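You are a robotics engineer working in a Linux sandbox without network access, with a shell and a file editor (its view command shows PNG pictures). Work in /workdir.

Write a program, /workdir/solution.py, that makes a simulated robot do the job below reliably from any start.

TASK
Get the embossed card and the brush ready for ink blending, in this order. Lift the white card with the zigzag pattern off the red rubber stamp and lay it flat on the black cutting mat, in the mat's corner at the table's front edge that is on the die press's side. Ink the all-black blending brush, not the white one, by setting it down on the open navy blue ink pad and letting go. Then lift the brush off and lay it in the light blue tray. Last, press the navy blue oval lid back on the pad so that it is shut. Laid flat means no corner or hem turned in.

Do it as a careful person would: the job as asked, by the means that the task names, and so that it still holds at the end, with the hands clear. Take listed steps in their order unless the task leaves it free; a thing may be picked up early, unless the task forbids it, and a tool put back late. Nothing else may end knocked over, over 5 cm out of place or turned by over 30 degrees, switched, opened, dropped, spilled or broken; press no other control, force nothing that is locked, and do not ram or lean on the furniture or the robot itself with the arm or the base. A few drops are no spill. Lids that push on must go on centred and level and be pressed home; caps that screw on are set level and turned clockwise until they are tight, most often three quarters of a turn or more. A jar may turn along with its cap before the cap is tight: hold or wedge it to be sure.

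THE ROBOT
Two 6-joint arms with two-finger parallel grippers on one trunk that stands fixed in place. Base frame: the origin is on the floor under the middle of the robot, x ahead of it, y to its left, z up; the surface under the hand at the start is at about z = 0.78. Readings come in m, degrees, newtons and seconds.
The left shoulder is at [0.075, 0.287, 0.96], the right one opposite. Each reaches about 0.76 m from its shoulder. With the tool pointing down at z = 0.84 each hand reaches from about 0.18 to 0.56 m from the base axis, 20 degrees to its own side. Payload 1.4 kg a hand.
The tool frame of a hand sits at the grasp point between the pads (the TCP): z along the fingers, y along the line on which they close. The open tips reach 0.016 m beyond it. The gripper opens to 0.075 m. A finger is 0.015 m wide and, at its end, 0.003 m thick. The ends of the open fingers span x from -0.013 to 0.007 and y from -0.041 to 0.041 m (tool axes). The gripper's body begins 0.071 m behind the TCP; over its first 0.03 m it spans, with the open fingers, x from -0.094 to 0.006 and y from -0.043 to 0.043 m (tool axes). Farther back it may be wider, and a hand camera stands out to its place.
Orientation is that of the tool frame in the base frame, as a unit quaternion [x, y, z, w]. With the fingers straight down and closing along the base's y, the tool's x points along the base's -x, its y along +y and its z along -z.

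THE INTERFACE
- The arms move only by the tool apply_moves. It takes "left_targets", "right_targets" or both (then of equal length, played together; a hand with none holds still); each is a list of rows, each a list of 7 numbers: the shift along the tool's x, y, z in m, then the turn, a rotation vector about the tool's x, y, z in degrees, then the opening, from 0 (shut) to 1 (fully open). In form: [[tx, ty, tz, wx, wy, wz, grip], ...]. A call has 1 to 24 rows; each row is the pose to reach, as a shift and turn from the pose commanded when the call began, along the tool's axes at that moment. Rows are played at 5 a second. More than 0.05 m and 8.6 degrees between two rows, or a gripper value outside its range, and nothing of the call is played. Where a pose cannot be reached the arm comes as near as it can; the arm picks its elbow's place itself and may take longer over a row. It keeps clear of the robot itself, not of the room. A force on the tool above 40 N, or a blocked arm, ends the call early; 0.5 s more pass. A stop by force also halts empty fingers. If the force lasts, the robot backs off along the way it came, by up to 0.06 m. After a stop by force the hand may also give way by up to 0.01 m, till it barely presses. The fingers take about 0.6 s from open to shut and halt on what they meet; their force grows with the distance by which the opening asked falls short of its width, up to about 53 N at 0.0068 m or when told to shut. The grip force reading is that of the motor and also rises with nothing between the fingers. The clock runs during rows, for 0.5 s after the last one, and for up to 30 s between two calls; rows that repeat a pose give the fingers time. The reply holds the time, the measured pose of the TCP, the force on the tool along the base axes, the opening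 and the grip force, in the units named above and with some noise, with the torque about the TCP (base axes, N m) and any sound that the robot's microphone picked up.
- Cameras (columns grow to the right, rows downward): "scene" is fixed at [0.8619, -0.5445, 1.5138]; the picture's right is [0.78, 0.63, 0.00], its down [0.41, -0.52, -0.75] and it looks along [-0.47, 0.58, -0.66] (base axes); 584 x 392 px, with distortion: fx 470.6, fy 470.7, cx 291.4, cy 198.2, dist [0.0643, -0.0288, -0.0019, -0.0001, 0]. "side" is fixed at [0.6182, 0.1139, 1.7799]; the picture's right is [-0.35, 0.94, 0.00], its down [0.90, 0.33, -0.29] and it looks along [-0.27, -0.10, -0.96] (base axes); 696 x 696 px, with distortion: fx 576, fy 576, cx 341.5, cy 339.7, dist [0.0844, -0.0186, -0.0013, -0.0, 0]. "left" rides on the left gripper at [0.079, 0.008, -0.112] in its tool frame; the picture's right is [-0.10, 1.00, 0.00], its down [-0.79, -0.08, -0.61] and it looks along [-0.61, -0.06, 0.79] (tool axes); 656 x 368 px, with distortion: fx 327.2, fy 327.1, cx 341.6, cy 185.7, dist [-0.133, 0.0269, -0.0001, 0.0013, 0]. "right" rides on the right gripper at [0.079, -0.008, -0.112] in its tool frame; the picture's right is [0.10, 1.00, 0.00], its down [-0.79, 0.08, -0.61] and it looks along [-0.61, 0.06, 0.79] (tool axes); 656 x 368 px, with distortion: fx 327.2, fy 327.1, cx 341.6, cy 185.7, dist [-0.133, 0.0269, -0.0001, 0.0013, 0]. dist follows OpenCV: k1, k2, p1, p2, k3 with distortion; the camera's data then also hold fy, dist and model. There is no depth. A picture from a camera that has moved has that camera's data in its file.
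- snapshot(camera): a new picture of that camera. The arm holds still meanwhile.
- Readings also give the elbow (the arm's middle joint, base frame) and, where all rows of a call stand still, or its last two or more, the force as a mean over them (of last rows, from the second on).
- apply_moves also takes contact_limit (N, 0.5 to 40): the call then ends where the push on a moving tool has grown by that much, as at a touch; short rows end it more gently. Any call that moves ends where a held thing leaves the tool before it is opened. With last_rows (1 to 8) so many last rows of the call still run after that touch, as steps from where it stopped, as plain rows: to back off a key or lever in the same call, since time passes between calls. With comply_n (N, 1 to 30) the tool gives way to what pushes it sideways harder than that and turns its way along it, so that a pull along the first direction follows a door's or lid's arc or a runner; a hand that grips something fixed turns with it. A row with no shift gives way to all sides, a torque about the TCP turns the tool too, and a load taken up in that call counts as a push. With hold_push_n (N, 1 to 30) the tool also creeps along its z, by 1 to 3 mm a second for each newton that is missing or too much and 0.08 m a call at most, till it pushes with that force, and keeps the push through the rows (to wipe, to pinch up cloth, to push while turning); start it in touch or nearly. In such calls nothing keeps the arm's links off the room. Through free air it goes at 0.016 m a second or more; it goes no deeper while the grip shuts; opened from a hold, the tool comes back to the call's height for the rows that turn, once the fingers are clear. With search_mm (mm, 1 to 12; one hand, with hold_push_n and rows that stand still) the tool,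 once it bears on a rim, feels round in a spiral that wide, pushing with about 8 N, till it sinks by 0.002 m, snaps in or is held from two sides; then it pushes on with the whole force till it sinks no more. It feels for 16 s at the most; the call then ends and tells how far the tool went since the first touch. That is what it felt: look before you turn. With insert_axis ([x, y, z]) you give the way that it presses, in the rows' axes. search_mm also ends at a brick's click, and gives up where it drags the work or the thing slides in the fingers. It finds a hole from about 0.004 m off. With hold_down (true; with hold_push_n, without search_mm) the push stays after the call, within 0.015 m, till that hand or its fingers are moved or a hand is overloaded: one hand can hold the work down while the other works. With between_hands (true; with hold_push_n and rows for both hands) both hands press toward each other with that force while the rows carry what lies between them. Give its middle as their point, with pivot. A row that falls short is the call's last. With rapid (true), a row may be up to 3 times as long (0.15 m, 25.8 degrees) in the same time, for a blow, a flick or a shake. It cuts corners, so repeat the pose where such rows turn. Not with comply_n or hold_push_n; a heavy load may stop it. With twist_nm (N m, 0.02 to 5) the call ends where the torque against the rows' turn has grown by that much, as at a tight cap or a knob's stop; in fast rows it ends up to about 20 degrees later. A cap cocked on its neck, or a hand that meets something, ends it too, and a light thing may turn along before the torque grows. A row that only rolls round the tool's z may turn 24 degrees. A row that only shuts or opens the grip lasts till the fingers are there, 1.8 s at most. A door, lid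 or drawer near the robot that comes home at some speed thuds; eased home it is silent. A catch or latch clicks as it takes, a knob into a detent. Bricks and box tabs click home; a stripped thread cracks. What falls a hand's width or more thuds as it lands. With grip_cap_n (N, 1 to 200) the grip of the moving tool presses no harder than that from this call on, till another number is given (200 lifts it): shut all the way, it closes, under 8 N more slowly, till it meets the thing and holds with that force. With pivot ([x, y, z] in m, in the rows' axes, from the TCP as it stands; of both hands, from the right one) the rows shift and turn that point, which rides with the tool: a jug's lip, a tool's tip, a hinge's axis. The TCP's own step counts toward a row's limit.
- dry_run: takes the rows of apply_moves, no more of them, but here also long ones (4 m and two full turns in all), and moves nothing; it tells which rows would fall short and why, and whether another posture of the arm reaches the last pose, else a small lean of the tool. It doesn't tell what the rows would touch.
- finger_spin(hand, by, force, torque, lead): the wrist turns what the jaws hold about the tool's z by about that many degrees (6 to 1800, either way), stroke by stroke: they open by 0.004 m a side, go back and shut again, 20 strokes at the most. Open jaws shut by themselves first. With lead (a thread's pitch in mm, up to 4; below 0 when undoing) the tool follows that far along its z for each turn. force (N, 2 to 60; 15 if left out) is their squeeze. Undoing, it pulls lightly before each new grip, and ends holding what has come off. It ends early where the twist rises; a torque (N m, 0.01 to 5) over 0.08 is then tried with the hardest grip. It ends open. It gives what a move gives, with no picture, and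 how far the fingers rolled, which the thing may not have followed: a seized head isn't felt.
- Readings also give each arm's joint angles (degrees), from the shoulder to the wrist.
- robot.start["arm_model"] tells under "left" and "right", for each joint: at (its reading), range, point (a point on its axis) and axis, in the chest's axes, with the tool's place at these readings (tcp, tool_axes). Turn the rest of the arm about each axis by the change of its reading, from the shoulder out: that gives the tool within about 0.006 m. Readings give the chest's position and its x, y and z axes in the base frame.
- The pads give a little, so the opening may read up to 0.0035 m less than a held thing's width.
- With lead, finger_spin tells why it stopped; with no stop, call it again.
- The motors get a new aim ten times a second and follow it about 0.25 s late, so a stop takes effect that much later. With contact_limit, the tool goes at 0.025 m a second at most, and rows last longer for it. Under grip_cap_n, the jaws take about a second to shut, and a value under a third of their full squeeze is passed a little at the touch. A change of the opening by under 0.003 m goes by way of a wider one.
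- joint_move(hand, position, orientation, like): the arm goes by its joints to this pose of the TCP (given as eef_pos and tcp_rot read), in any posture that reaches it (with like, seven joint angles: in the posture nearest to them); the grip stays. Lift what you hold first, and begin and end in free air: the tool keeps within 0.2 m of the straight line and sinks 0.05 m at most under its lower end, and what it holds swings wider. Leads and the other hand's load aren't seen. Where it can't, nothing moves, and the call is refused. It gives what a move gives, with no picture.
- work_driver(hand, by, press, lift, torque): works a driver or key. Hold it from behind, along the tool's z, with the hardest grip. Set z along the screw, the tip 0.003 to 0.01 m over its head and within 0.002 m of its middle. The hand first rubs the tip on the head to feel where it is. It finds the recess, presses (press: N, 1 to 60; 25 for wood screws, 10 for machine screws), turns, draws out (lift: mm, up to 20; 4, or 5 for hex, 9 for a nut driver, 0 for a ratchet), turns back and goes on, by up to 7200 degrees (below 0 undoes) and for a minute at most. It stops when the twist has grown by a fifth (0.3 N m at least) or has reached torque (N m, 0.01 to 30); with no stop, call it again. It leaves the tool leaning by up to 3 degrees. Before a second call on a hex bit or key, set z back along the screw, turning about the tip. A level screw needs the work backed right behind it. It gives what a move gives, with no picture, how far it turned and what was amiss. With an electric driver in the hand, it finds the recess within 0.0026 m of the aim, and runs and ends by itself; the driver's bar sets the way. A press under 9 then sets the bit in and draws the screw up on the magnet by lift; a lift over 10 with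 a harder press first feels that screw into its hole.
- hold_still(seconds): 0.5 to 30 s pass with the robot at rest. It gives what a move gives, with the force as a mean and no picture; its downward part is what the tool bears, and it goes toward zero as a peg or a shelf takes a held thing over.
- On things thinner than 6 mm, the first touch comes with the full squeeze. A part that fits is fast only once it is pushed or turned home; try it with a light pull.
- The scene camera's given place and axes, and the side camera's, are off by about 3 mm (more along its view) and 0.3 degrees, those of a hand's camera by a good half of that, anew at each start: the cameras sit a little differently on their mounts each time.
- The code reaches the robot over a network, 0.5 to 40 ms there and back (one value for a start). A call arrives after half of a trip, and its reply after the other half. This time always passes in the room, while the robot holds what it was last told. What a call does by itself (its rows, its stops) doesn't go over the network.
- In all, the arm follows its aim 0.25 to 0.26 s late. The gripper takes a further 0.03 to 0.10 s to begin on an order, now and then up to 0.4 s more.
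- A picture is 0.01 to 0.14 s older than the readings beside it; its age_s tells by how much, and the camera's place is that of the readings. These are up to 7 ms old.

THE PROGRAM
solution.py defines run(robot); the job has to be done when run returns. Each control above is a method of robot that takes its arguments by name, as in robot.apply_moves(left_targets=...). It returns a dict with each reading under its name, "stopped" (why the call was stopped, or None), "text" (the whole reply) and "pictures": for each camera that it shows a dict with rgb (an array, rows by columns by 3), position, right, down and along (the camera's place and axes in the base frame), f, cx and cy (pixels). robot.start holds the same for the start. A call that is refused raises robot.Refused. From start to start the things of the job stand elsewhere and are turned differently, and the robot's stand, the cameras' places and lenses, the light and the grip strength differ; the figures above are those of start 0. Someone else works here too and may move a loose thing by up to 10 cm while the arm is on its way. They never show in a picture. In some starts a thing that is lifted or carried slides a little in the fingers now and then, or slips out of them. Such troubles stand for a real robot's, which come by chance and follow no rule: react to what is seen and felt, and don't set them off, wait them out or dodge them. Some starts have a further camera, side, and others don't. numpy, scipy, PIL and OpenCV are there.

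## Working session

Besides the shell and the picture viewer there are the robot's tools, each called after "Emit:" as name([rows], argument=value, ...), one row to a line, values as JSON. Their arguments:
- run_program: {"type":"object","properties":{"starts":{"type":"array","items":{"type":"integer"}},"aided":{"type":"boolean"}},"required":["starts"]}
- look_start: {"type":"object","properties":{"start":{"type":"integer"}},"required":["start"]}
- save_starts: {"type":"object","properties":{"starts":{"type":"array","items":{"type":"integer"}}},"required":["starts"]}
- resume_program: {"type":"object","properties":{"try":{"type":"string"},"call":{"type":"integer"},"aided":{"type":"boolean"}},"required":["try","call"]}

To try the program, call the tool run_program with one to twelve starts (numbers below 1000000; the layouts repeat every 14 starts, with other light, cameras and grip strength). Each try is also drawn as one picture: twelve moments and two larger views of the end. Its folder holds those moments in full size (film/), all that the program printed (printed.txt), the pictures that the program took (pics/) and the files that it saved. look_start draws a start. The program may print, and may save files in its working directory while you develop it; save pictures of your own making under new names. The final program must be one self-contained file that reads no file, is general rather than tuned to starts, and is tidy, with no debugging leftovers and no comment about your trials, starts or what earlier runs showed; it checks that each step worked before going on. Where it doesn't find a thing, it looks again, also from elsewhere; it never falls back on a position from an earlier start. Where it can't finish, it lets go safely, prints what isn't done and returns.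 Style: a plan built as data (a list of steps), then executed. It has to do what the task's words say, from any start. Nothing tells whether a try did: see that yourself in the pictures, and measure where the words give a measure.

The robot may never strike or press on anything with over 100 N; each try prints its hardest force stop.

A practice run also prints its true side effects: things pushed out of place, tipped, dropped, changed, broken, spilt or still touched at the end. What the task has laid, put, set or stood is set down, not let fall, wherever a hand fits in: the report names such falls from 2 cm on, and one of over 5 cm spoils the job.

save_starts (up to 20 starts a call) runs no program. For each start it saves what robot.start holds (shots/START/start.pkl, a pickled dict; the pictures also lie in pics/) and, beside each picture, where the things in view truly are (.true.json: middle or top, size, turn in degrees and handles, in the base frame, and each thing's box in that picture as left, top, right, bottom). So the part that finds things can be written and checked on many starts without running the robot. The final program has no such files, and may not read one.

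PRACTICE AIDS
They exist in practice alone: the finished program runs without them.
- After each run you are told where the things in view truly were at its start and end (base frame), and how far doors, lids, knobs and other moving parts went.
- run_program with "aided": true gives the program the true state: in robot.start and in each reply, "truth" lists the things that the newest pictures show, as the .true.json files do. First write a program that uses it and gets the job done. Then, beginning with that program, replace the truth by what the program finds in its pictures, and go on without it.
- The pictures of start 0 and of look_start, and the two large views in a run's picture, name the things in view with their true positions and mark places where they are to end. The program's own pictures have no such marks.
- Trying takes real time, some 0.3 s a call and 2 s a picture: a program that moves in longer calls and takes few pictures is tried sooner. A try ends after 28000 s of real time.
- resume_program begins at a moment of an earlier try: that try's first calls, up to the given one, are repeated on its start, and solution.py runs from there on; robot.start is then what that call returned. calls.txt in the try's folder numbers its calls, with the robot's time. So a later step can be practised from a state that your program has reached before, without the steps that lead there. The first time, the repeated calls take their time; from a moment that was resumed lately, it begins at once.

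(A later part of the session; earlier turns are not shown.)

Emit:
run_program(starts=[0,2,4,8,5,6,7,9], aided=true)

```text
start 0: the program ran to its end; ended at 311 s after 237 calls; force stops 0; side effects: none; picture: runs/016_start0/film.png
truly, at the start (base frame, m): zigzag card middle [0.742, 0.069, 0.789], its own corners [[0.654, 0.069, 0.789], [0.72, -0.016, 0.788], [0.831, 0.07, 0.789], [0.764, 0.155, 0.789]], 100% lying open; near left corner of the cutting mat top [0.555, 0.105, 0.782], turned -90.0 degrees; blending brush middle [0.287, 0.129, 0.792], turned 76.0 degrees; ink pad middle [0.389, -0.036, 0.787], turned -116.0 degrees; powder tray top [0.257, -0.319, 0.783], turned -98.0 degrees; ink pad lid middle [0.26, -0.1, 0.786], turned -90.0 degrees; heat tool switch middle [0.517, -0.178, 0.838], slid to 0.0 (shut 0.0, open 0.01); powder tray middle [0.257, -0.319, 0.791], turned -98.0 degrees; heat tool middle [0.546, -0.122, 0.808], turned 62.0 degrees; heat tool stand middle [0.543, -0.129, 0.793], turned to -0.0 degrees (shut 0.0, open 80.0); clear press plate middle [0.485, 0.318, 0.781], turned -88.0 degrees; opal powder jar middle [0.675, -0.218, 0.799], turned -152.0 degrees
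truly, at the end (base frame, m): zigzag card middle [0.554, 0.11, 0.783], its own corners [[0.504, 0.037, 0.783], [0.612, 0.043, 0.784], [0.604, 0.183, 0.783], [0.496, 0.177, 0.783]], 100% lying open; near left corner of the cutting mat top [0.555, 0.105, 0.782], turned -90.0 degrees; blending brush middle [0.258, -0.321, 0.796], turned 109.0 degrees; ink pad middle [0.39, -0.038, 0.787], turned -115.0 degrees; powder tray top [0.257, -0.319, 0.783], turned -98.0 degrees; powder tray middle [0.257, -0.319, 0.791], turned -98.0 degrees; heatproof tile middle [0.508, -0.505, 0.783], turned -90.0 degrees; clear press plate middle [0.485, 0.318, 0.781], turned -88.0 degrees; card offcut middle [0.54, 0.448, 0.78], its own corners [[0.491, 0.448, 0.78], [0.497, 0.425, 0.78], [0.589, 0.448, 0.78], [0.583, 0.471, 0.78]], 100% lying open; heat tool cord middle [0.495, -0.691, 0.785]
truly, parts that move: heat tool switch slides from 0 (shut) to 10 (open) mm: 0 at the start, 0 to 0 on the way, 0 at the end; heat tool stand turns from 0 (shut) to 80 (open) degrees: -0 at the start, -0 to -0 on the way, -0 at the end; die press crank turns from 0 (shut) to 1432 (open) degrees: 0 at the start, 0 to 0 on the way, 0 at the end; press bed slides from 0 (shut) to 270 (open) mm: 0 at the start, 0 to 0 on the way, 0 at the end
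All done.

start 2: the program ran to its end; ended at 330 s after 248 calls; force stops 0; side effects: none; picture: runs/016_start2/film.png
truly, at the start (base frame, m): zigzag card middle [0.742, 0.169, 0.789], its own corners [[0.654, 0.169, 0.789], [0.72, 0.084, 0.788], [0.831, 0.17, 0.789], [0.764, 0.255, 0.789]], 100% lying open; near left corner of the cutting mat top [0.555, 0.205, 0.782], turned -90.0 degrees; blending brush middle [0.294, 0.164, 0.792], turned -35.0 degrees; ink pad middle [0.386, 0.015, 0.787], turned -161.0 degrees; powder tray top [0.272, -0.265, 0.783], turned -99.0 degrees; ink pad lid middle [0.26, 0.0, 0.786], turned -90.0 degrees; powder tray middle [0.272, -0.265, 0.791], turned -99.0 degrees; heat tool switch middle [0.517, -0.078, 0.838], slid to 0.0 (shut 0.0, open 0.01); heat tool middle [0.546, -0.022, 0.808], turned 62.0 degrees; heat tool stand middle [0.543, -0.029, 0.793], turned to -0.0 degrees (shut 0.0, open 80.0); clear press plate middle [0.485, 0.418, 0.781], turned -88.0 degrees
truly, at the end (base frame, m): zigzag card middle [0.555, 0.214, 0.783], its own corners [[0.509, 0.138, 0.783], [0.616, 0.15, 0.783], [0.601, 0.289, 0.783], [0.493, 0.277, 0.783]], 100% lying open; near left corner of the cutting mat top [0.556, 0.205, 0.782], turned -90.0 degrees; blending brush middle [0.272, -0.265, 0.796], turned 107.0 degrees; ink pad middle [0.386, 0.014, 0.787], turned -162.0 degrees; powder tray top [0.272, -0.265, 0.783], turned -99.0 degrees; powder tray middle [0.272, -0.265, 0.791], turned -99.0 degrees; clear press plate middle [0.485, 0.418, 0.781], turned -88.0 degrees; heatproof tile middle [0.508, -0.405, 0.783], turned -90.0 degrees; heat tool cord middle [0.495, -0.591, 0.785]; card offcut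 middle [0.54, 0.548, 0.78], its own corners [[0.491, 0.548, 0.78], [0.497, 0.525, 0.78], [0.589, 0.548, 0.78], [0.583, 0.571, 0.78]], 100% lying open
truly, parts that move: heat tool switch slides from 0 (shut) to 10 (open) mm: 0 at the start, 0 to 0 on the way, 0 at the end; heat tool stand turns from 0 (shut) to 80 (open) degrees: -0 at the start, -0 to -0 on the way, -0 at the end
All done.

start 4: the program ran to its end; ended at 309 s after 234 calls; force stops 0; side effects: none; picture: runs/016_start4/film.png
truly, at the start (base frame, m): zigzag card middle [0.742, 0.069, 0.789], its own corners [[0.654, 0.069, 0.789], [0.72, -0.016, 0.788], [0.831, 0.07, 0.789], [0.764, 0.155, 0.789]], 100% lying open; near left corner of the cutting mat top [0.555, 0.105, 0.782], turned -90.0 degrees; blending brush middle [0.377, 0.118, 0.792], turned -15.0 degrees; ink pad middle [0.379, -0.069, 0.787], turned -16.0 degrees; powder tray top [0.302, -0.375, 0.783], turned 159.0 degrees; ink pad lid middle [0.26, -0.1, 0.786], turned -90.0 degrees; heat tool switch middle [0.517, -0.178, 0.838], slid to 0.0 (shut 0.0, open 0.01); powder tray middle [0.302, -0.375, 0.791], turned 159.0 degrees; heat tool middle [0.546, -0.122, 0.808], turned 62.0 degrees; heat tool stand middle [0.543, -0.129, 0.793], turned to -0.0 degrees (shut 0.0, open 80.0); clear press plate middle [0.485, 0.318, 0.781], turned -88.0 degrees; opal powder jar middle [0.675, -0.218, 0.799], turned -152.0 degrees; heatproof tile middle [0.508, -0.505, 0.783], turned -90.0 degrees
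truly, at the end (base frame, m): zigzag card middle [0.554, 0.112, 0.783], its own corners [[0.505, 0.038, 0.783], [0.613, 0.046, 0.783], [0.603, 0.186, 0.783], [0.495, 0.178, 0.783]], 100% lying open; near left corner of the cutting mat top [0.556, 0.105, 0.782], turned -90.0 degrees; blending brush middle [0.3, -0.373, 0.796], turned 5.0 degrees; ink pad middle [0.379, -0.07, 0.787], turned -16.0 degrees; powder tray top [0.302, -0.375, 0.783], turned 159.0 degrees; powder tray middle [0.302, -0.375, 0.791], turned 159.0 degrees; heatproof tile middle [0.508, -0.505, 0.783], turned -90.0 degrees; clear press plate middle [0.485, 0.318, 0.781], turned -88.0 degrees; card offcut middle [0.54, 0.448, 0.78], its own corners [[0.491, 0.448, 0.78], [0.497, 0.425, 0.78], [0.589, 0.448, 0.78], [0.583, 0.471, 0.78]], 100% lying open; heat tool cord middle [0.495, -0.691, 0.785]
truly, parts that move: heat tool switch slides from 0 (shut) to 10 (open) mm: 0 at the start, 0 to 0 on the way, 0 at the end; heat tool stand turns from 0 (shut) to 80 (open) degrees: -0 at the start, -0 to -0 on the way, -0 at the end; press bed slides from 0 (shut) to 270 (open) mm: 0 at the start, 0 to 0 on the way, 0 at the end; die press crank turns from 0 (shut) to 1432 (open) degrees: 0 at the start, 0 to 0 on the way, 0 at the end
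All done.

start 8: the program ran to its end; ended at 275 s after 223 calls; force stops 0; side effects: none; picture: runs/016_start8/film.png
truly, at the start (base frame, m): zigzag card middle [0.792, 0.319, 0.789], its own corners [[0.704, 0.319, 0.789], [0.77, 0.234, 0.788], [0.881, 0.32, 0.789], [0.814, 0.405, 0.789]], 100% lying open; near left corner of the cutting mat top [0.605, 0.355, 0.782], turned -90.0 degrees; blending brush middle [0.421, 0.429, 0.792], turned -178.0 degrees; ink pad middle [0.457, 0.223, 0.787], turned -87.0 degrees; powder tray top [0.348, -0.106, 0.783], turned 60.0 degrees; heatproof tile middle [0.558, -0.255, 0.783], turned -90.0 degrees; powder tray middle [0.348, -0.106, 0.791], turned 60.0 degrees; heat tool cord middle [0.546, -0.441, 0.785]; blending brush middle [0.679, -0.298, 0.792], turned -94.0 degrees; ink pad lid middle [0.31, 0.15, 0.786], turned -90.0 degrees; card offcut middle [0.725, -0.45, 0.78], its own corners [[0.686, -0.42, 0.78], [0.677, -0.442, 0.78], [0.764, -0.48, 0.78], [0.773, -0.458, 0.78]], 100% lying open; clear press plate middle [0.535, 0.568, 0.781], turned -88.0 degrees; heat tool switch middle [0.567, 0.072, 0.838], slid to 0.0 (shut 0.0, open 0.01); heat tool middle [0.596, 0.128, 0.808], turned 62.0 degrees; heat tool stand middle [0.593, 0.121, 0.793], turned to -0.0 degrees (shut 0.0, open 80.0)
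truly, at the end (base frame, m): zigzag card middle [0.603, 0.361, 0.783], its own corners [[0.556, 0.286, 0.783], [0.663, 0.296, 0.783], [0.65, 0.435, 0.783], [0.543, 0.426, 0.783]], 100% lying open; near left corner of the cutting mat top [0.605, 0.355, 0.782], turned -90.0 degrees; blending brush middle [0.349, -0.105, 0.796], turned 33.0 degrees; ink pad middle [0.457, 0.223, 0.787], turned -87.0 degrees; powder tray top [0.348, -0.106, 0.783], turned 60.0 degrees; ink pad lid middle [0.457, 0.223, 0.792], turned -89.0 degrees; clear press plate middle [0.535, 0.568, 0.781], turned -88.0 degrees; heat tool cord middle [0.546, -0.441, 0.785]; powder tray middle [0.348, -0.106, 0.791], turned 60.0 degrees
truly, parts that move: heat tool switch slides from 0 (shut) to 10 (open) mm: 0 at the start, 0 to 0 on the way, 0 at the end; heat tool stand turns from 0 (shut) to 80 (open) degrees: -0 at the start, -0 to -0 on the way, -0 at the end
All done.

start 5: the program ran to its end; ended at 354 s after 279 calls; force stops 0; side effects: none; picture: runs/016_start5/film.png
truly, at the start (base frame, m): zigzag card middle [0.742, 0.069, 0.789], its own corners [[0.654, 0.069, 0.789], [0.72, -0.016, 0.788], [0.831, 0.07, 0.789], [0.764, 0.155, 0.789]], 100% lying open; near left corner of the cutting mat top [0.555, 0.105, 0.782], turned -90.0 degrees; blending brush middle [0.317, 0.049, 0.792], turned -33.0 degrees; ink pad middle [0.384, -0.169, 0.787], turned -117.0 degrees; powder tray top [0.294, -0.399, 0.783], turned -52.0 degrees; ink pad lid middle [0.26, -0.1, 0.786], turned -90.0 degrees; heat tool switch middle [0.517, -0.178, 0.838], slid to 0.0 (shut 0.0, open 0.01); powder tray middle [0.294, -0.399, 0.791], turned -52.0 degrees; clear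 press plate middle [0.485, 0.318, 0.781], turned -88.0 degrees; heat tool middle [0.546, -0.122, 0.808], turned 62.0 degrees; heat tool stand middle [0.543, -0.129, 0.793], turned to -0.0 degrees (shut 0.0, open 80.0); card offcut middle [0.54, 0.448, 0.78], its own corners [[0.491, 0.448, 0.78], [0.497, 0.425, 0.78], [0.589, 0.448, 0.78], [0.583, 0.471, 0.78]], 100% lying open
truly, at the end (base frame, m): zigzag card middle [0.559, 0.108, 0.783], its own corners [[0.501, 0.041, 0.783], [0.609, 0.036, 0.783], [0.617, 0.175, 0.783], [0.509, 0.181, 0.783]], 100% lying open; near left corner of the cutting mat top [0.555, 0.105, 0.782], turned -90.0 degrees; blending brush middle [0.292, -0.398, 0.796], turned 155.0 degrees; ink pad middle [0.384, -0.168, 0.787], turned -117.0 degrees; powder tray top [0.294, -0.399, 0.783], turned -52.0 degrees; powder tray middle [0.294, -0.399, 0.791], turned -52.0 degrees; heatproof tile middle [0.508, -0.505, 0.783], turned -90.0 degrees; clear press plate middle [0.485, 0.318, 0.781], turned -88.0 degrees; ink pad lid middle [0.384, -0.168, 0.792], turned -117.0 degrees; card offcut middle [0.54, 0.448, 0.78], its own corners [[0.491, 0.448, 0.78], [0.497, 0.425, 0.78], [0.589, 0.448, 0.78], [0.583, 0.471, 0.78]], 100% lying open; heat tool cord middle [0.495, -0.691, 0.785]
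truly, parts that move: heat tool switch slides from 0 (shut) to 10 (open) mm: 0 at the start, 0 to 0 on the way, 0 at the end; heat tool stand turns from 0 (shut) to 80 (open) degrees: -0 at the start, -0 to -0 on the way, -0 at the end; press bed slides from 0 (shut) to 270 (open) mm: 0 at the start, 0 to 0 on the way, 0 at the end; die press crank turns from 0 (shut) to 1432 (open) degrees: 0 at the start, 0 to 0 on the way, 0 at the end
Trying to lift the card off the stamp and lay it on the mat: the fingers closed on nothing
All done.

start 6: the program ran to its end; ended at 293 s after 245 calls; force stops 0; side effects: none; picture: runs/016_start6/film.png
truly, at the start (base frame, m): zigzag card middle [0.742, 0.069, 0.789], its own corners [[0.654, 0.069, 0.789], [0.72, -0.016, 0.788], [0.831, 0.07, 0.789], [0.764, 0.155, 0.789]], 100% lying open; near left corner of the cutting mat top [0.555, 0.105, 0.782], turned -90.0 degrees; blending brush middle [0.256, 0.149, 0.792], turned 39.0 degrees; ink pad middle [0.37, -0.126, 0.787], turned -96.0 degrees; powder tray top [0.298, -0.382, 0.783], turned 11.0 degrees; ink pad lid middle [0.26, -0.1, 0.786], turned -90.0 degrees; heat tool switch middle [0.517, -0.178, 0.838], slid to 0.0 (shut 0.0, open 0.01); clear press plate middle [0.485, 0.318, 0.781], turned -88.0 degrees; powder tray middle [0.298, -0.382, 0.791], turned 11.0 degrees; heat tool middle [0.546, -0.122, 0.808], turned 62.0 degrees; heat tool stand middle [0.543, -0.129, 0.793], turned to -0.0 degrees (shut 0.0, open 80.0); card offcut middle [0.54, 0.448, 0.78], its own corners [[0.491, 0.448, 0.78], [0.497, 0.425, 0.78], [0.589, 0.448, 0.78], [0.583, 0.471, 0.78]], 100% lying open
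truly, at the end (base frame, m): zigzag card middle [0.554, 0.113, 0.783], its own corners [[0.506, 0.039, 0.783], [0.613, 0.047, 0.783], [0.603, 0.187, 0.783], [0.495, 0.179, 0.783]], 100% lying open; near left corner of the cutting mat top [0.556, 0.105, 0.782], turned -90.0 degrees; blending brush middle [0.295, -0.383, 0.796], turned 37.0 degrees; ink pad middle [0.369, -0.126, 0.787], turned -96.0 degrees; powder tray top [0.298, -0.382, 0.783], turned 11.0 degrees; powder tray middle [0.298, -0.382, 0.791], turned 11.0 degrees; heatproof tile middle [0.508, -0.505, 0.783], turned -90.0 degrees; clear press plate middle [0.485, 0.318, 0.781], turned -88.0 degrees; card offcut middle [0.54, 0.448, 0.78], its own corners [[0.491, 0.448, 0.78], [0.497, 0.425, 0.78], [0.589, 0.448, 0.78], [0.583, 0.471, 0.78]], 100% lying open; heat tool cord middle [0.495, -0.691, 0.785]; ink pad lid middle [0.369, -0.126, 0.792], turned -96.0 degrees
truly, parts that move: heat tool switch slides from 0 (shut) to 10 (open) mm: 0 at the start, 0 to 0 on the way, 0 at the end; heat tool stand turns from 0 (shut) to 80 (open) degrees: -0 at the start, -0 to -0 on the way, -0 at the end; press bed slides from 0 (shut) to 270 (open) mm: 0 at the start, 0 to 0 on the way, 0 at the end; die press crank turns from 0 (shut) to 1432 (open) degrees: 0 at the start, 0 to 0 on the way, 0 at the end
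All done.

start 7: the program ran to its end; ended at 303 s after 232 calls; force stops 0; side effects: none; picture: runs/016_start7/film.png
truly, at the start (base frame, m): zigzag card middle [0.742, 0.069, 0.789], its own corners [[0.654, 0.069, 0.789], [0.72, -0.016, 0.788], [0.831, 0.07, 0.789], [0.764, 0.155, 0.789]], 100% lying open; near left corner of the cutting mat top [0.555, 0.105, 0.782], turned -90.0 degrees; blending brush middle [0.337, 0.12, 0.792], turned 169.0 degrees; ink pad middle [0.381, -0.006, 0.787], turned -3.0 degrees; powder tray top [0.301, -0.413, 0.783], turned -23.0 degrees; ink pad lid middle [0.26, -0.1, 0.786], turned -90.0 degrees; heat tool switch middle [0.517, -0.178, 0.838], slid to 0.0 (shut 0.0, open 0.01); heat tool middle [0.546, -0.122, 0.808], turned 62.0 degrees; heat tool stand middle [0.543, -0.129, 0.793], turned to -0.0 degrees (shut 0.0, open 80.0); powder tray middle [0.301, -0.413, 0.791], turned -23.0 degrees; clear press plate middle [0.485, 0.318, 0.781], turned -88.0 degrees; opal powder jar middle [0.675, -0.218, 0.799], turned -152.0 degrees; graph paper middle [0.702, -0.128, 0.783], its own corners [[0.63, 0.024, 0.783], [0.574, -0.237, 0.783], [0.774, -0.28, 0.783], [0.83, -0.019, 0.783]], 100% lying open; cutting mat middle [0.706, -0.102, 0.781], turned -90.0 degrees
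truly, at the end (base frame, m): zigzag card middle [0.556, 0.11, 0.783], its own corners [[0.51, 0.035, 0.783], [0.617, 0.046, 0.783], [0.602, 0.185, 0.783], [0.495, 0.174, 0.783]], 100% lying open; near left corner of the cutting mat top [0.555, 0.105, 0.782], turned -90.0 degrees; blending brush middle [0.3, -0.412, 0.796], turned 4.0 degrees; ink pad middle [0.381, -0.006, 0.787], turned -3.0 degrees; powder tray top [0.301, -0.413, 0.783], turned -23.0 degrees; powder tray middle [0.301, -0.413, 0.791], turned -23.0 degrees; heatproof tile middle [0.508, -0.505, 0.783], turned -90.0 degrees; clear press plate middle [0.485, 0.318, 0.781], turned -88.0 degrees; card offcut middle [0.54, 0.448, 0.78], its own corners [[0.491, 0.448, 0.78], [0.497, 0.425, 0.78], [0.589, 0.448, 0.78], [0.583, 0.471, 0.78]], 100% lying open; heat tool cord middle [0.495, -0.691, 0.785]
truly, parts that move: heat tool switch slides from 0 (shut) to 10 (open) mm: 0 at the start, 0 to 0 on the way, 0 at the end; heat tool stand turns from 0 (shut) to 80 (open) degrees: -0 at the start, -0 to -0 on the way, -0 at the end; press bed slides from 0 (shut) to 270 (open) mm: 0 at the start, 0 to 0 on the way, 0 at the end; die press crank turns from 0 (shut) to 1432 (open) degrees: 0 at the start, 0 to 0 on the way, 0 at the end
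All done.

start 9: the program ran to its end; ended at 398 s after 311 calls; force stops 0; side effects: none; picture: runs/016_start9/film.png
truly, at the start (base frame, m): zigzag card middle [0.742, 0.069, 0.789], its own corners [[0.654, 0.069, 0.789], [0.72, -0.016, 0.788], [0.831, 0.07, 0.789], [0.764, 0.155, 0.789]], 100% lying open; near left corner of the cutting mat top [0.555, 0.105, 0.782], turned -90.0 degrees; blending brush middle [0.388, 0.194, 0.792], turned -177.0 degrees; ink pad middle [0.368, -0.088, 0.787], turned -162.0 degrees; powder tray top [0.314, -0.334, 0.783], turned 59.0 degrees; ink pad lid middle [0.26, -0.1, 0.786], turned -90.0 degrees; heat tool switch middle [0.517, -0.178, 0.838], slid to 0.0 (shut 0.0, open 0.01); powder tray middle [0.314, -0.334, 0.791], turned 59.0 degrees; heat tool middle [0.546, -0.122, 0.808], turned 62.0 degrees; heat tool stand middle [0.543, -0.129, 0.793], turned to -0.0 degrees (shut 0.0, open 80.0); clear press plate middle [0.485, 0.318, 0.781], turned -88.0 degrees; opal powder jar middle [0.675, -0.218, 0.799], turned -152.0 degrees; card offcut middle [0.54, 0.448, 0.78], its own corners [[0.491, 0.448, 0.78], [0.497, 0.425, 0.78], [0.589, 0.448, 0.78], [0.583, 0.471, 0.78]], 100% lying open
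truly, at the end (base frame, m): zigzag card middle [0.555, 0.112, 0.783], its own corners [[0.507, 0.038, 0.783], [0.614, 0.047, 0.783], [0.603, 0.186, 0.783], [0.495, 0.177, 0.783]], 100% lying open; near left corner of the cutting mat top [0.556, 0.105, 0.782], turned -90.0 degrees; blending brush middle [0.315, -0.333, 0.796], turned 85.0 degrees; ink pad middle [0.368, -0.091, 0.787], turned -160.0 degrees; powder tray top [0.314, -0.334, 0.783], turned 59.0 degrees; powder tray middle [0.314, -0.334, 0.791], turned 59.0 degrees; heatproof tile middle [0.508, -0.505, 0.783], turned -90.0 degrees; clear press plate middle [0.485, 0.318, 0.781], turned -88.0 degrees; card offcut middle [0.54, 0.448, 0.78], its own corners [[0.491, 0.448, 0.78], [0.497, 0.425, 0.78], [0.589, 0.448, 0.78], [0.583, 0.471, 0.78]], 100% lying open; heat tool cord middle [0.495, -0.691, 0.785]
truly, parts that move: heat tool switch slides from 0 (shut) to 10 (open) mm: 0 at the start, 0 to 0 on the way, 0 at the end; heat tool stand turns from 0 (shut) to 80 (open) degrees: -0 at the start, -0 to -0 on the way, -0 at the end; press bed slides from 0 (shut) to 270 (open) mm: 0 at the start, 0 to 0 on the way, 0 at the end; die press crank turns from 0 (shut) to 1432 (open) degrees: 0 at the start, 0 to 0 on the way, 0 at the end
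Trying to press the lid on the ink pad: the lid did not snap home
All done.
```

```bash
cd /workdir; ls; ls src; wc -l src/*; cat build.sh; ls runs | tail -30
```

```text
__pycache__
build.sh
dev
pics
runs
shots
solution.py
src
start0
a_head.py
b_view.py
c_things.py
d_arm.py
e_bench.py
f_card.py
g_carry.py
h_plan.py
z_dbg.py
  105 src/a_head.py
  154 src/b_view.py
  215 src/c_things.py
  381 src/d_arm.py
  177 src/e_bench.py
  192 src/f_card.py
  244 src/g_carry.py
   50 src/h_plan.py
   62 src/z_dbg.py
 1580 total
#!/bin/bash
# usage: build.sh runfile  (debug build)
cd /workdir/src; cat [a-y]_*.py $([ -n "$1" ] && echo ../dev/$1) z_dbg.py > ../solution.py; python -m py_compile ../solution.py
003_start3
003_start4
004_start1
005_start1
006_start1
007_start1
008_start1
008_start3
009_start1
009_start3
010_start3
011_start3
012_start3
013_start1
014_start0
014_start10
014_start2
014_start3
014_start4
014_start8
015_start0
015_start8
016_start0
016_start2
016_start4
016_start5
016_start6
016_start7
016_start8
016_start9
```

```bash
cd /workdir; cat src/a_head.py src/b_view.py
```

```text
"""Lay the card in the mat's corner, ink the black brush, put it in the tray, shut the ink pad.

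The fixed cameras give the rough layout. Each arm measures its own reading error against the
cutting mat's grid, and every grasp and placement is aimed and checked with the hand's camera.
Lengths are in metres and angles in radians, in the base frame, unless a name says otherwise.
"""
from dataclasses import dataclass
from functools import cached_property
from itertools import chain, combinations, islice, product
from typing import Callable, NamedTuple

import cv2
import numpy as np
from scipy import ndimage
from scipy.optimize import least_squares
from scipy.spatial.transform import Rotation

DEG = np.pi / 180

TABLE_Z = 0.78
MAT_Z = TABLE_Z + 0.002
MAT_SIZE = (0.470, 0.622)
GRID_PITCH = 0.0127
STAND_FRONT, STAND_TOP = 0.15, 0.885      # the slab that the robot's arms stand on

TRAVEL_Z = TABLE_Z + 0.115               # of the TCP, over everything on the table
FULL_OPENING = 0.075
TIP = 0.016                             # how far the fingertips reach beyond the TCP
DOWN = np.diag([-1.0, 1.0, -1.0])       # fingers down, closing along the base's y


class StepFailed(Exception):
    """This attempt at a step did not work; the step may be tried again."""


class TargetUnseen(StepFailed):
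    """With a thing in hand, the place where it is to go is not to be seen."""


# ---------------------------------------------------------------------------- geometry

def rot(vector):
    return cv2.Rodrigues(np.asarray(vector, float))[0]


def rot_z(angle):
    return rot([0, 0, angle])


def rotvec(matrix):
    return Rotation.from_matrix(matrix).as_rotvec()


def pose(turn=np.eye(3), place=(0, 0, 0)):
    T = np.eye(4)
    T[:3, :3], T[:3, 3] = turn, place
    return T


def shift(x=0.0, y=0.0, z=0.0):
    return pose(place=(x, y, z))


def flat(x, y, z, yaw):
    return pose(rot_z(yaw), (x, y, z))


def nudge(change):
    return pose(rot(change[3:]), change[:3])


def inverse(T):
    return pose(T[:3, :3].T, -T[:3, :3].T @ T[:3, 3])


def apply(T, points):
    return np.asarray(points, float) @ T[:3, :3].T + T[:3, 3]


def difference(A, B):
    """Shift and turn, along the base's axes, that take pose B to pose A."""
    return np.r_[A[:3, 3] - B[:3, 3], rotvec(A[:3, :3] @ B[:3, :3].T)]


def between(A, B, part):
    step = difference(B, A) * part
    return pose(rot(step[3:]) @ A[:3, :3], A[:3, 3] + step[:3])


def yaw_of(T):
    return np.arctan2(T[1, 0], T[0, 0])


def wrap(value, period=2 * np.pi):
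    return (value + period / 2) % period - period / 2


def apart(A, B):
    return np.linalg.norm(A[:2, 3] - B[:2, 3])


def box(xs, ys, zs):
    return np.array([[x, y, z] for x in xs for y in ys for z in zs], float)


# ---------------------------------------------------------------------------- pictures

class View:
    """A picture with its camera's pose, and a mask of the pixels that the robot leaves free."""

    def __init__(self, picture):
        self.rgb = np.ascontiguousarray(picture["rgb"])
        self.focal = picture["f"]
        self.matrix = np.array([[picture["f"], 0, picture["cx"]],
                                [0, picture.get("fy", picture["f"]), picture["cy"]], [0, 0, 1.0]])
        self.dist = np.array(picture.get("dist", np.zeros(5)), float)
        axes = np.array([picture["right"], picture["down"], picture["along"]]).T
        self.pose = pose(Rotation.from_matrix(axes).as_matrix(), picture["position"])
        self.free = np.ones(self.rgb.shape[:2], bool)

    def project(self, points):
        local = apply(inverse(self.pose), points)
        depth = np.maximum(local[..., 2], 1e-3)
        x, y = local[..., 0] / depth, local[..., 1] / depth
        r = np.minimum(x * x + y * y, 2.5)
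        k1, k2, p1, p2, k3 = self.dist
        gain = 1 + r * (k1 + r * (k2 + r * k3))
        bent = np.stack([x * gain + 2 * p1 * x * y + p2 * (r + 2 * x * x),
                         y * gain + 2 * p2 * x * y + p1 * (r + 2 * y * y)], -1)
        return np.clip(bent * np.diag(self.matrix)[:2] + self.matrix[:2, 2], -5000, 5000)

    def rays(self, pixels):
        pixels = np.asarray(pixels, float).reshape(-1, 1, 2)
        ideal = cv2.undistortPointsIter(pixels, self.matrix, self.dist, None, None, (3, 30, 1e-8))
        return np.c_[ideal.reshape(-1, 2), np.ones(len(pixels))]

    def sample(self, image, pixels):
        """An image's values at a 2-D array of pixels, and whether each of them shows the room."""
        pixels = np.asarray(pixels, np.float32)
        values = cv2.remap(image.astype(np.float32), pixels, None, cv2.INTER_LINEAR,
                           borderMode=cv2.BORDER_REPLICATE)
        return values, cv2.remap(self.free.astype(np.uint8), pixels, None, cv2.INTER_NEAREST) > 0

    @cached_property
    def balanced(self):
        """The colours as shares of the table's white, which takes out exposure and cast."""
        rows, columns = (6 * index for index in np.nonzero(self.free[::6, ::6]))
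        white = np.percentile(self.rgb, 90, axis=(0, 1))
        if len(rows):
            spots = on_level(self.pose, self.rays(np.c_[columns, rows]), TABLE_Z)
            table = self.rgb[rows, columns][(spots[:, 0] > STAND_FRONT) & (np.hypot(*spots.T) < 0.95)]
            if len(table) > 50:
                light = table.mean(1)
                white = np.median(table[light >= 0.7 * np.percentile(light, 97)], axis=0)
        return cv2.GaussianBlur((self.rgb / np.maximum(white, 1)).astype(np.float32), (0, 0), 0.7)

    @cached_property
    def hsv(self):
        return cv2.split(cv2.cvtColor(self.balanced, cv2.COLOR_RGB2HSV))

    def hide(self, solids=(), balls=(), margin=1):
        """Mark convex solids and (centre, radius) balls as standing in front of the room."""
        hidden = np.zeros(self.free.shape, np.uint8)
        for corners in solids:
            cv2.fillConvexPoly(hidden, cv2.convexHull(self.project(corners).astype(np.int32)), 1)
        for centre, radius in balls:
            x, y, depth = apply(inverse(self.pose), centre)
            if depth > 0.03 and np.hypot(x, y) < 1.55 * depth:
                u, v = self.project(centre)
                cv2.circle(hidden, (int(u), int(v)), int(radius * self.focal / depth), 1, -1)
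        self.free &= cv2.dilate(hidden, np.ones((2 * margin + 1,) * 2, np.uint8)) == 0


def on_level(camera, rays, z):
    """Where rays of a camera with this pose meet the level z."""
    way = rays @ camera[:3, :3].T
    return camera[:2, 3] + way[:, :2] * ((z - camera[2, 3]) / np.minimum(way[:, 2], -1e-3))[:, None]


def bright_lines(view):
    """Rays to points on thin bright lines, and to points one pixel farther along those lines."""
    grey = view.rgb.astype(np.float32).mean(2)
    smooth, gx, gy, xx, xy, yy = (ndimage.gaussian_filter(grey, 1.1, order=order) for order in
                                  ((0, 0), (0, 1), (1, 0), (0, 2), (1, 1), (2, 0)))
    spread = np.hypot((xx - yy) / 2, xy)
    across, along = (xx + yy) / 2 - spread, (xx + yy) / 2 + spread
    angle = 0.5 * np.arctan2(2 * xy, xx - yy)
    offset = (gx * np.sin(angle) - gy * np.cos(angle)) / np.minimum(across, -1e-6)
    ground = cv2.morphologyEx(smooth, cv2.MORPH_OPEN, np.ones((9, 9), np.uint8))
    crest = (ndimage.binary_erosion(view.free, iterations=3) & (np.abs(offset) < 0.6)
             & (-across > np.maximum(1.2, 0.025 * ground)) & (np.abs(along) < -0.5 * across))
    rows, columns = np.nonzero(crest)
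    if not len(rows):
        return np.zeros((0, 3)), np.zeros((0, 3))
    cos, sin, offset = np.cos(angle[crest]), np.sin(angle[crest]), offset[crest]
    pixels = np.c_[columns - offset * sin, rows + offset * cos]
    return view.rays(pixels), view.rays(pixels + np.c_[cos, sin])


def locate_on_grid(view, mat):
    """The camera's pose in the mat's frame, up to whole squares, and its covariance; or None."""
    guess = inverse(mat) @ view.pose
    rays, ahead = bright_lines(view)
    spots = on_level(guess, rays, 0)
    pixel = (((spots - guess[:2, 3]) ** 2).sum(1) + guess[2, 3] ** 2) / guess[2, 3] / view.focal
    keep = (pixel < 0.0028) & (np.abs(spots) < np.array(MAT_SIZE) / 2).all(1)
    if keep.sum() < 600:
        return None
    rays, spots, pixel = rays[keep], spots[keep], pixel[keep]
    run = on_level(guess, ahead[keep], 0) - spots
    angle = np.arctan2(run[:, 1], run[:, 0])
    square = np.exp(4j * angle)
    prior = np.array([0.05, 0.05, 0.02, 0.1, 0.1, 0.1]) ** -2

    def grow(seed):
        reach = np.linalg.norm(spots - seed, axis=1)
        yaw = np.angle(square[reach < 0.03].sum()) / 4
        family = (np.abs(np.cos(angle - yaw)) > np.sqrt(0.5)).astype(int)
        first = shift(*seed) @ pose(rot_z(-yaw)) @ shift(*-seed) @ guess
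        place = np.zeros(len(rays))
        for f in (0, 1):
            waves = np.array([[m * np.cos(a), m * np.sin(a)] for m in np.linspace(0.8, 1.25, 16)
                              for a in yaw + (90 * f + np.arange(-8, 9, 2)) * DEG])
            near = spots[(reach < 0.03) & (family == f)] - seed
            echo = np.exp(2j * np.pi / GRID_PITCH * near @ waves.T).sum(0)
            best = np.abs(echo).argmax()
            phase = np.angle(echo[best]) * GRID_PITCH / (2 * np.pi)
            place[family == f] = ((spots[family == f] - seed) @ waves[best]
                                  + seed[f] - wrap(seed[f] + phase, GRID_PITCH))

        def camera(x):
            return pose(rot(x[3:]) @ first[:3, :3], first[:3, 3] + x[:3])

        def places(x):
            return on_level(camera(x), rays, 0)[np.arange(len(rays)), family]

        x = np.zeros(6)
        for radius in (0.03, 0.03, 0.04, 0.05, 0.06, 0.08, 0.1, 0.12, 0.15, 0.2, 0.3, 0.5, 0.5):
            miss = wrap(place, GRID_PITCH)
            weight = ((reach < radius) * (np.cos(4 * (angle - yaw)) > 0.4)
                      / (1 + (miss / 0.0008) ** 2) ** 2 / pixel ** 2)
            for _ in range(2):
                now = places(x)
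                slope = np.stack([(places(x + e) - now) / 1e-5 for e in np.eye(6) * 1e-5], 1)
                normal = slope.T @ (slope * weight[:, None]) + np.diag(prior)
                x = x + np.linalg.solve(normal, slope.T @ (weight * (place - miss - now)) - prior * x)
            place = places(x)
        on_line = np.cos(2 * np.pi * place / GRID_PITCH)
        quality = min(on_line[family == f].sum() / ((family == f).sum() + 50) for f in (0, 1))
        sane = abs(x[2]) < 0.05 and np.abs(x[3:]).max() < 14 * DEG and abs(yaw) < 16 * DEG
        return quality * sane, camera(x), np.linalg.inv(normal)

    seeds = spots[::len(spots) // 60]
    votes = [abs((square * np.sqrt(pixel))[np.linalg.norm(spots - s, axis=1) < 0.03].sum())
             for s in seeds]
    quality, camera, covariance = max(map(grow, seeds[np.argsort(votes)[-4:]]), key=lambda g: g[0])
    return (camera, covariance) if quality > 0.4 else None
```

```bash
cd /workdir; cat src/c_things.py
```

```text
# ---------------------------------------------------------------------------- the things

def ramp(value, zero, one):
    return np.clip((value - zero) / (one - zero), 0, 1)


def tinted(hue, pale, rich, brightest=9.0):
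    """A colour test: how well hue, saturation and value fit, from 0 to 1."""
    return lambda h, s, v: (ramp(np.abs(wrap(h - hue, 360)), 20, 11) * ramp(s, pale, rich)
                            * ramp(v * s, 0.04, 0.08) * ramp(v, brightest + 0.15, brightest))


def grey(darkest, brightest):
    return lambda h, s, v: (ramp(v, darkest - 0.12, darkest) * ramp(v, brightest + 0.15, brightest)
                            * ramp(v * s, 0.11 + 0.1 * v, 0.06 + 0.1 * v))


def oval(length, width, z, x=0.0, count=72):
    angle = np.linspace(0, 2 * np.pi, count, endpoint=False)
    return np.c_[x + length / 2 * np.cos(angle), width / 2 * np.sin(angle), np.full(count, z)]


def slab(length, width, height, corner):
    rim = oval(2 * corner, 2 * corner, 0, count=16)
    inner = np.array([length, width]) / 2 - corner
    return np.vstack([rim + c for c in box((-inner[0], inner[0]), (-inner[1], inner[1]), (0, height))])


def brush_solids():
    spine = [(-77.5, 7.6, 3), (-66.7, 9.2, 9), (-56.7, 11, 12.6), (-44.7, 12.6, 14.3), (-33.7, 14.5, 14.2),
             (-21.7, 16.3, 12), (-9.7, 17.7, 8.5), (2.3, 18.5, 6.4), (16.3, 19, 6), (34.3, 18, 7.3)]
    ribs = [oval(girth, girth, x, count=16)[:, [2, 0, 1]] + [0, 0, z] for x, z, girth in np.array(spine) / 1000]
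    head = [oval(0.0485 * size, 0.0346 * size, z, BRUSH_HEAD, 36)
            for z, size in ((0, 0.89), (0.0138, 1), (0.0186, 0.88), (0.0224, 0.6), (0.0245, 0.2))]
    return [np.vstack(head)] + [np.vstack(pair) for pair in zip(ribs, ribs[1:])]


@dataclass(eq=False)
class Thing:
    """How a thing looks. Its frame lies in the middle of its foot, with x along its length."""
    name: str
    solids: list            # convex clouds of points
    colour: Callable
    contrast: tuple         # weights of log red, green and blue: the sum drops by 1 at a clear outline
    grain: float            # the step of a search for it
    enough: float = 0.65    # the share of its outline in sight that has to match
    least_seen: float = 0.7     # the share of it that a search has to have in sight
    period: float = np.pi   # it looks the same after this turn
    ceiling: float = np.inf
    is_line: bool = False

    def placed(self, T):
        return [apply(T, solid) for solid in self.solids]

    def level(self, view):
        return np.minimum(np.log(view.balanced + 0.03) @ np.float32(self.contrast), self.ceiling)


CARD_SIZE = np.array([0.140, 0.108])
STAMP_SIZE, STAMP_Z = 0.152, MAT_Z + 0.006
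BRUSH_HEAD, BRUSH_HEEL = 0.0535, 0.033      # the middle and the rear end of the bristles
FELT_SIZE, FELT_HEIGHT = np.array([0.0844, 0.0534]), 0.014
ON_ITS_HEEL = pose(rot([0, -8.5 * DEG, 0])) @ shift(-BRUSH_HEEL)      # as the brush leans on the pad
LID_HEIGHT, LID_SEAT = 0.012, 0.008         # the seat is the height of its foot when loose on the pad
TRAY_INSIDE, TRAY_FLOOR = np.array([0.170, 0.125]), 0.003

NAVY, GREEN = tinted(230, 0.06, 0.14), tinted(160, 0.12, 0.2)
MAT = Thing("cutting mat", [slab(*MAT_SIZE, 0.002, 0.012)], grey(0, 0.7), (-1.2, -1.2, 0), 0.008,
            enough=0.55, least_seen=0.33)
STAMP = Thing("rubber stamp", [slab(STAMP_SIZE, STAMP_SIZE, 0.006, 0.002)], tinted(12, 0.15, 0.3, 0.62),
              (2.5, -1.25, -1.25), 0.004, enough=0.3, least_seen=0.5, period=np.pi / 2)
CARD = Thing("card", [slab(*CARD_SIZE, 0.001, 0.0005)], grey(0.5, 9), (0, 1, 1), 0.003,
             enough=0.6, least_seen=0.55)
BRUSH = Thing("black brush", brush_solids(), grey(0, 0.4), (0.3, 0.3, -2.4), 0.0025, period=2 * np.pi)
PAD = Thing("ink pad", [np.vstack([oval(*FELT_SIZE, z) for z in (0.0103, FELT_HEIGHT)])],
            tinted(230, 0.12, 0.25), (-1.8, -1.8, 2.4), 0.0025, enough=0.75)
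LID = Thing("lid", [np.vstack([oval(0.0977, 0.0673, z) for z in (0, LID_HEIGHT)])],
            NAVY, (-2.7, -2.7, 4.4), 0.003)
LID_RING = Thing("lid's white ring", [oval(0.0908, 0.0598, LID_HEIGHT)], NAVY, (3, 3, 0), 0, is_line=True)
TRAY = Thing("tray", [slab(0.179, 0.134, 0.020, 0.012)], tinted(199, 0.08, 0.18), (-5, 0, 5), 0.007,
             enough=0.48, least_seen=0.5, ceiling=1.2)

UNSEEN = 0.3        # what a hidden stretch of an outline counts for in a search

# How far a fit may take a pose, along and about the thing's own axes.
ON_LEVEL = np.array([0.02, 0.02, 0.0015, 1e-5, 1e-5, 0.3])
IN_HAND = np.array([0.006, 0.002, 0.002, 0.01, 0.04, 0.1])


def outline(project, thing, T, most=300):
    """Points of the thing, in its own frame, on its projected outline, and the outward normals."""
    hulls = []
    for solid in thing.solids:
        pixels = project(apply(T, solid)).astype(np.float32)
        order = cv2.convexHull(pixels, returnPoints=False)[:, 0]
        order = np.r_[order, order[0]]
        hulls.append((solid[order], pixels[order]))
    points, normals = [], []
    for corners, pixels in hulls:
        run = np.diff(pixels, axis=0)
        lengths = np.linalg.norm(run, axis=1) + 1e-6
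        ends = np.r_[0, np.cumsum(lengths)]
        for along in np.arange(1.5, ends[-1] - 0.1, max(3, ends[-1] / most)):
            i = np.searchsorted(ends, along) - 1
            part, normal = (along - ends[i]) / lengths[i], np.array([run[i, 1], -run[i, 0]]) / lengths[i]
            outside = tuple((pixels[i] + part * run[i] + normal).tolist())
            if all(cv2.pointPolygonTest(other, outside, False) < 0 for _, other in hulls):
                points.append(corners[i] + part * (corners[i + 1] - corners[i]))
                normals.append(normal)
    return np.reshape(points, (-1, 3)), np.reshape(normals, (-1, 2))


def edge_maps(views, thing, spots):
    """For 16 outward directions, how much each spot of a level looks like the thing's outline."""
    found, seen = np.zeros((2, 16, *spots.shape[:2]), np.float32)
    for view in views:
        pixels, way = view.project(spots), view.pose[:3, 3] - spots
        like, free = view.sample(thing.colour(*view.hsv), pixels)
        level = view.sample(thing.level(view), pixels)[0]
        steep = ramp(way[..., 2] / np.linalg.norm(way, axis=2), 0.2, 0.4)
        layers = np.dstack([like, level, free * steep * (spots[..., 0] > STAND_FRONT)]).astype(np.float32)
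        for k, (x, y, _) in enumerate(oval(2, 2, 0, count=16)):
            inner, outer, beyond = (cv2.warpAffine(layers, np.float32([[1, 0, cells * x], [0, 1, cells * y]]),
                                                   spots.shape[1::-1]) for cells in (1.6, -1.6, -2.6))
            weight = np.minimum(inner[..., 2], beyond[..., 2])
            drop = inner[..., 1] - np.maximum(outer[..., 1], beyond[..., 1])
            found[k] += weight * inner[..., 0] * ramp(drop, 0.3, 1)
            seen[k] += weight
    return (found + UNSEEN * np.maximum(1 - seen, 0)) / np.maximum(seen, 1)


def search(views, thing, around, reach):
    """The pose that best fits the pictures, within reach of a level frame, and a score up to 1."""
    step = thing.grain
    points, normals = outline(lambda p: p[:, :2] / 0.0015, thing, np.eye(4), most=64)
    half = int(np.hypot(*points[:, :2].T).max() / step) + 2
    xs, ys = (step * np.arange(-int(r / step) - half, int(r / step) + half + 1)
              for r in np.broadcast_to(reach, 2))
    height = np.vstack(thing.solids)[:, 2].mean()
    maps = edge_maps(views, thing, apply(around, np.stack(np.meshgrid(xs, ys, height), -1)[:, :, 0]))
    best = (None, -1)
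    for yaw in np.linspace(0, thing.period, int(thing.period * half / 1.5), endpoint=False):
        cells = np.round((points @ rot_z(yaw).T)[:, :2] / step).astype(int) + half
        ways = np.round((np.arctan2(normals[:, 1], normals[:, 0]) + yaw) * 8 / np.pi).astype(int) % 16
        score = np.zeros((len(ys) - 2 * half, len(xs) - 2 * half), np.float32)
        for way, (column, row) in zip(ways, cells):
            score += maps[way, row:row + score.shape[0], column:column + score.shape[1]]
        score = cv2.GaussianBlur(score, (3, 3), 0.5) / len(points)
        row, column = np.unravel_index(score.argmax(), score.shape)
        if score[row, column] > best[1]:
            best = around @ flat(xs[column + half], ys[row + half], 0, yaw), float(score[row, column])
    return best


def edges(view, thing, T, reach):
    """Look across the expected outline for the real one, up to so many pixels away.

    Gives the matched points, their normals, the pixels found, and the counts of the outline's
    points that are in sight and in all.
    """
    points, normals = outline(view.project, thing, T)
    if not len(points):
        return points, normals, normals, 0, 1
    clear = int(np.clip(0.012 * view.focal / np.linalg.norm((view.pose - T)[:3, 3]), 6, 30))
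    clear = 6 if thing.is_line else clear       # half pixels outside in which the drop must last
    steps = 0.5 * np.arange(-2 * reach - 6, 2 * reach + clear + 1)
    lines = view.project(apply(T, points))[:, None] + normals[:, None] * steps[:, None]
    like, free = view.sample(thing.colour(*view.hsv), lines)
    colours, level = (view.sample(image, lines)[0] for image in (view.balanced, thing.level(view)))
    at = np.arange(4 * reach + 1) + 6
    outside = np.where(free, level, -np.inf)[:, at[:, None] + np.arange(6, clear + 1)].max(2)
    if thing.is_line:
        strength = -ndimage.gaussian_filter1d(colours.mean(2), 1.8, axis=1, order=2)
        drop = level[:, at] - np.maximum(level[:, at - 6], outside)
    else:
        strength = np.linalg.norm(ndimage.gaussian_filter1d(colours, 1.8, axis=1, order=1), axis=2)
        drop = level[:, at - 6] - outside
    both_free = free[:, at - 6] & free[:, at + 6]
    fitting = like[:, at - 6] * ramp(drop, 0.3, 1) * both_free
    rows, best = np.arange(len(points)), (strength[:, at] * fitting).argmax(1)
    before, peak, after = (strength[rows, at[best] + i] for i in (-1, 0, 1))
    fine = np.clip((after - before) / np.maximum(4 * peak - 2 * before - 2 * after, 1e-9), -1, 1)
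    found = lines[rows, at[best]] + 0.5 * fine[:, None] * normals
    in_sight = both_free[:, 2 * reach]
    good = in_sight & (fitting[rows, best] > 0.25)
    return points[good], normals[good], found[good], in_sight.sum(), len(points)


class Sighting(NamedTuple):
    pose: np.ndarray
    matched: float      # the share of the outline in sight that fits
    in_sight: float     # the share of the outline that is in sight


def fit(views, thing, T, freedom=ON_LEVEL, reaches=(14, 8, 4)):
    """Draw a pose onto the outline seen."""
    change = np.zeros(6)
    for reach in reaches:
        matches = [edges(view, thing, T @ nudge(change), reach) for view in views]

        def misses(x):
            return np.concatenate([((view.project(apply(T @ nudge(x), points)) - found) * normals).sum(1)
                                   for view, (points, normals, found, _, _) in zip(views, matches)])

        for scale in np.geomspace(reach / 2, 0.8, 6):
            miss = misses(change)
            slope = np.stack([(misses(change + e) - miss) / 1e-5 for e in np.eye(6) * 1e-5], 1)
            weighted = slope * (0.3 / (1 + (miss / scale) ** 2))[:, None]
            change = change - np.linalg.solve(weighted.T @ slope + np.diag(freedom ** -2),
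                                              weighted.T @ miss + change * freedom ** -2)
    in_sight = sum(m[3] for m in matches)
    matched = (np.abs(misses(change)) < 2).sum()
    return Sighting(T @ nudge(change), matched / (in_sight + 5), max(m[3] / m[4] for m in matches))
```

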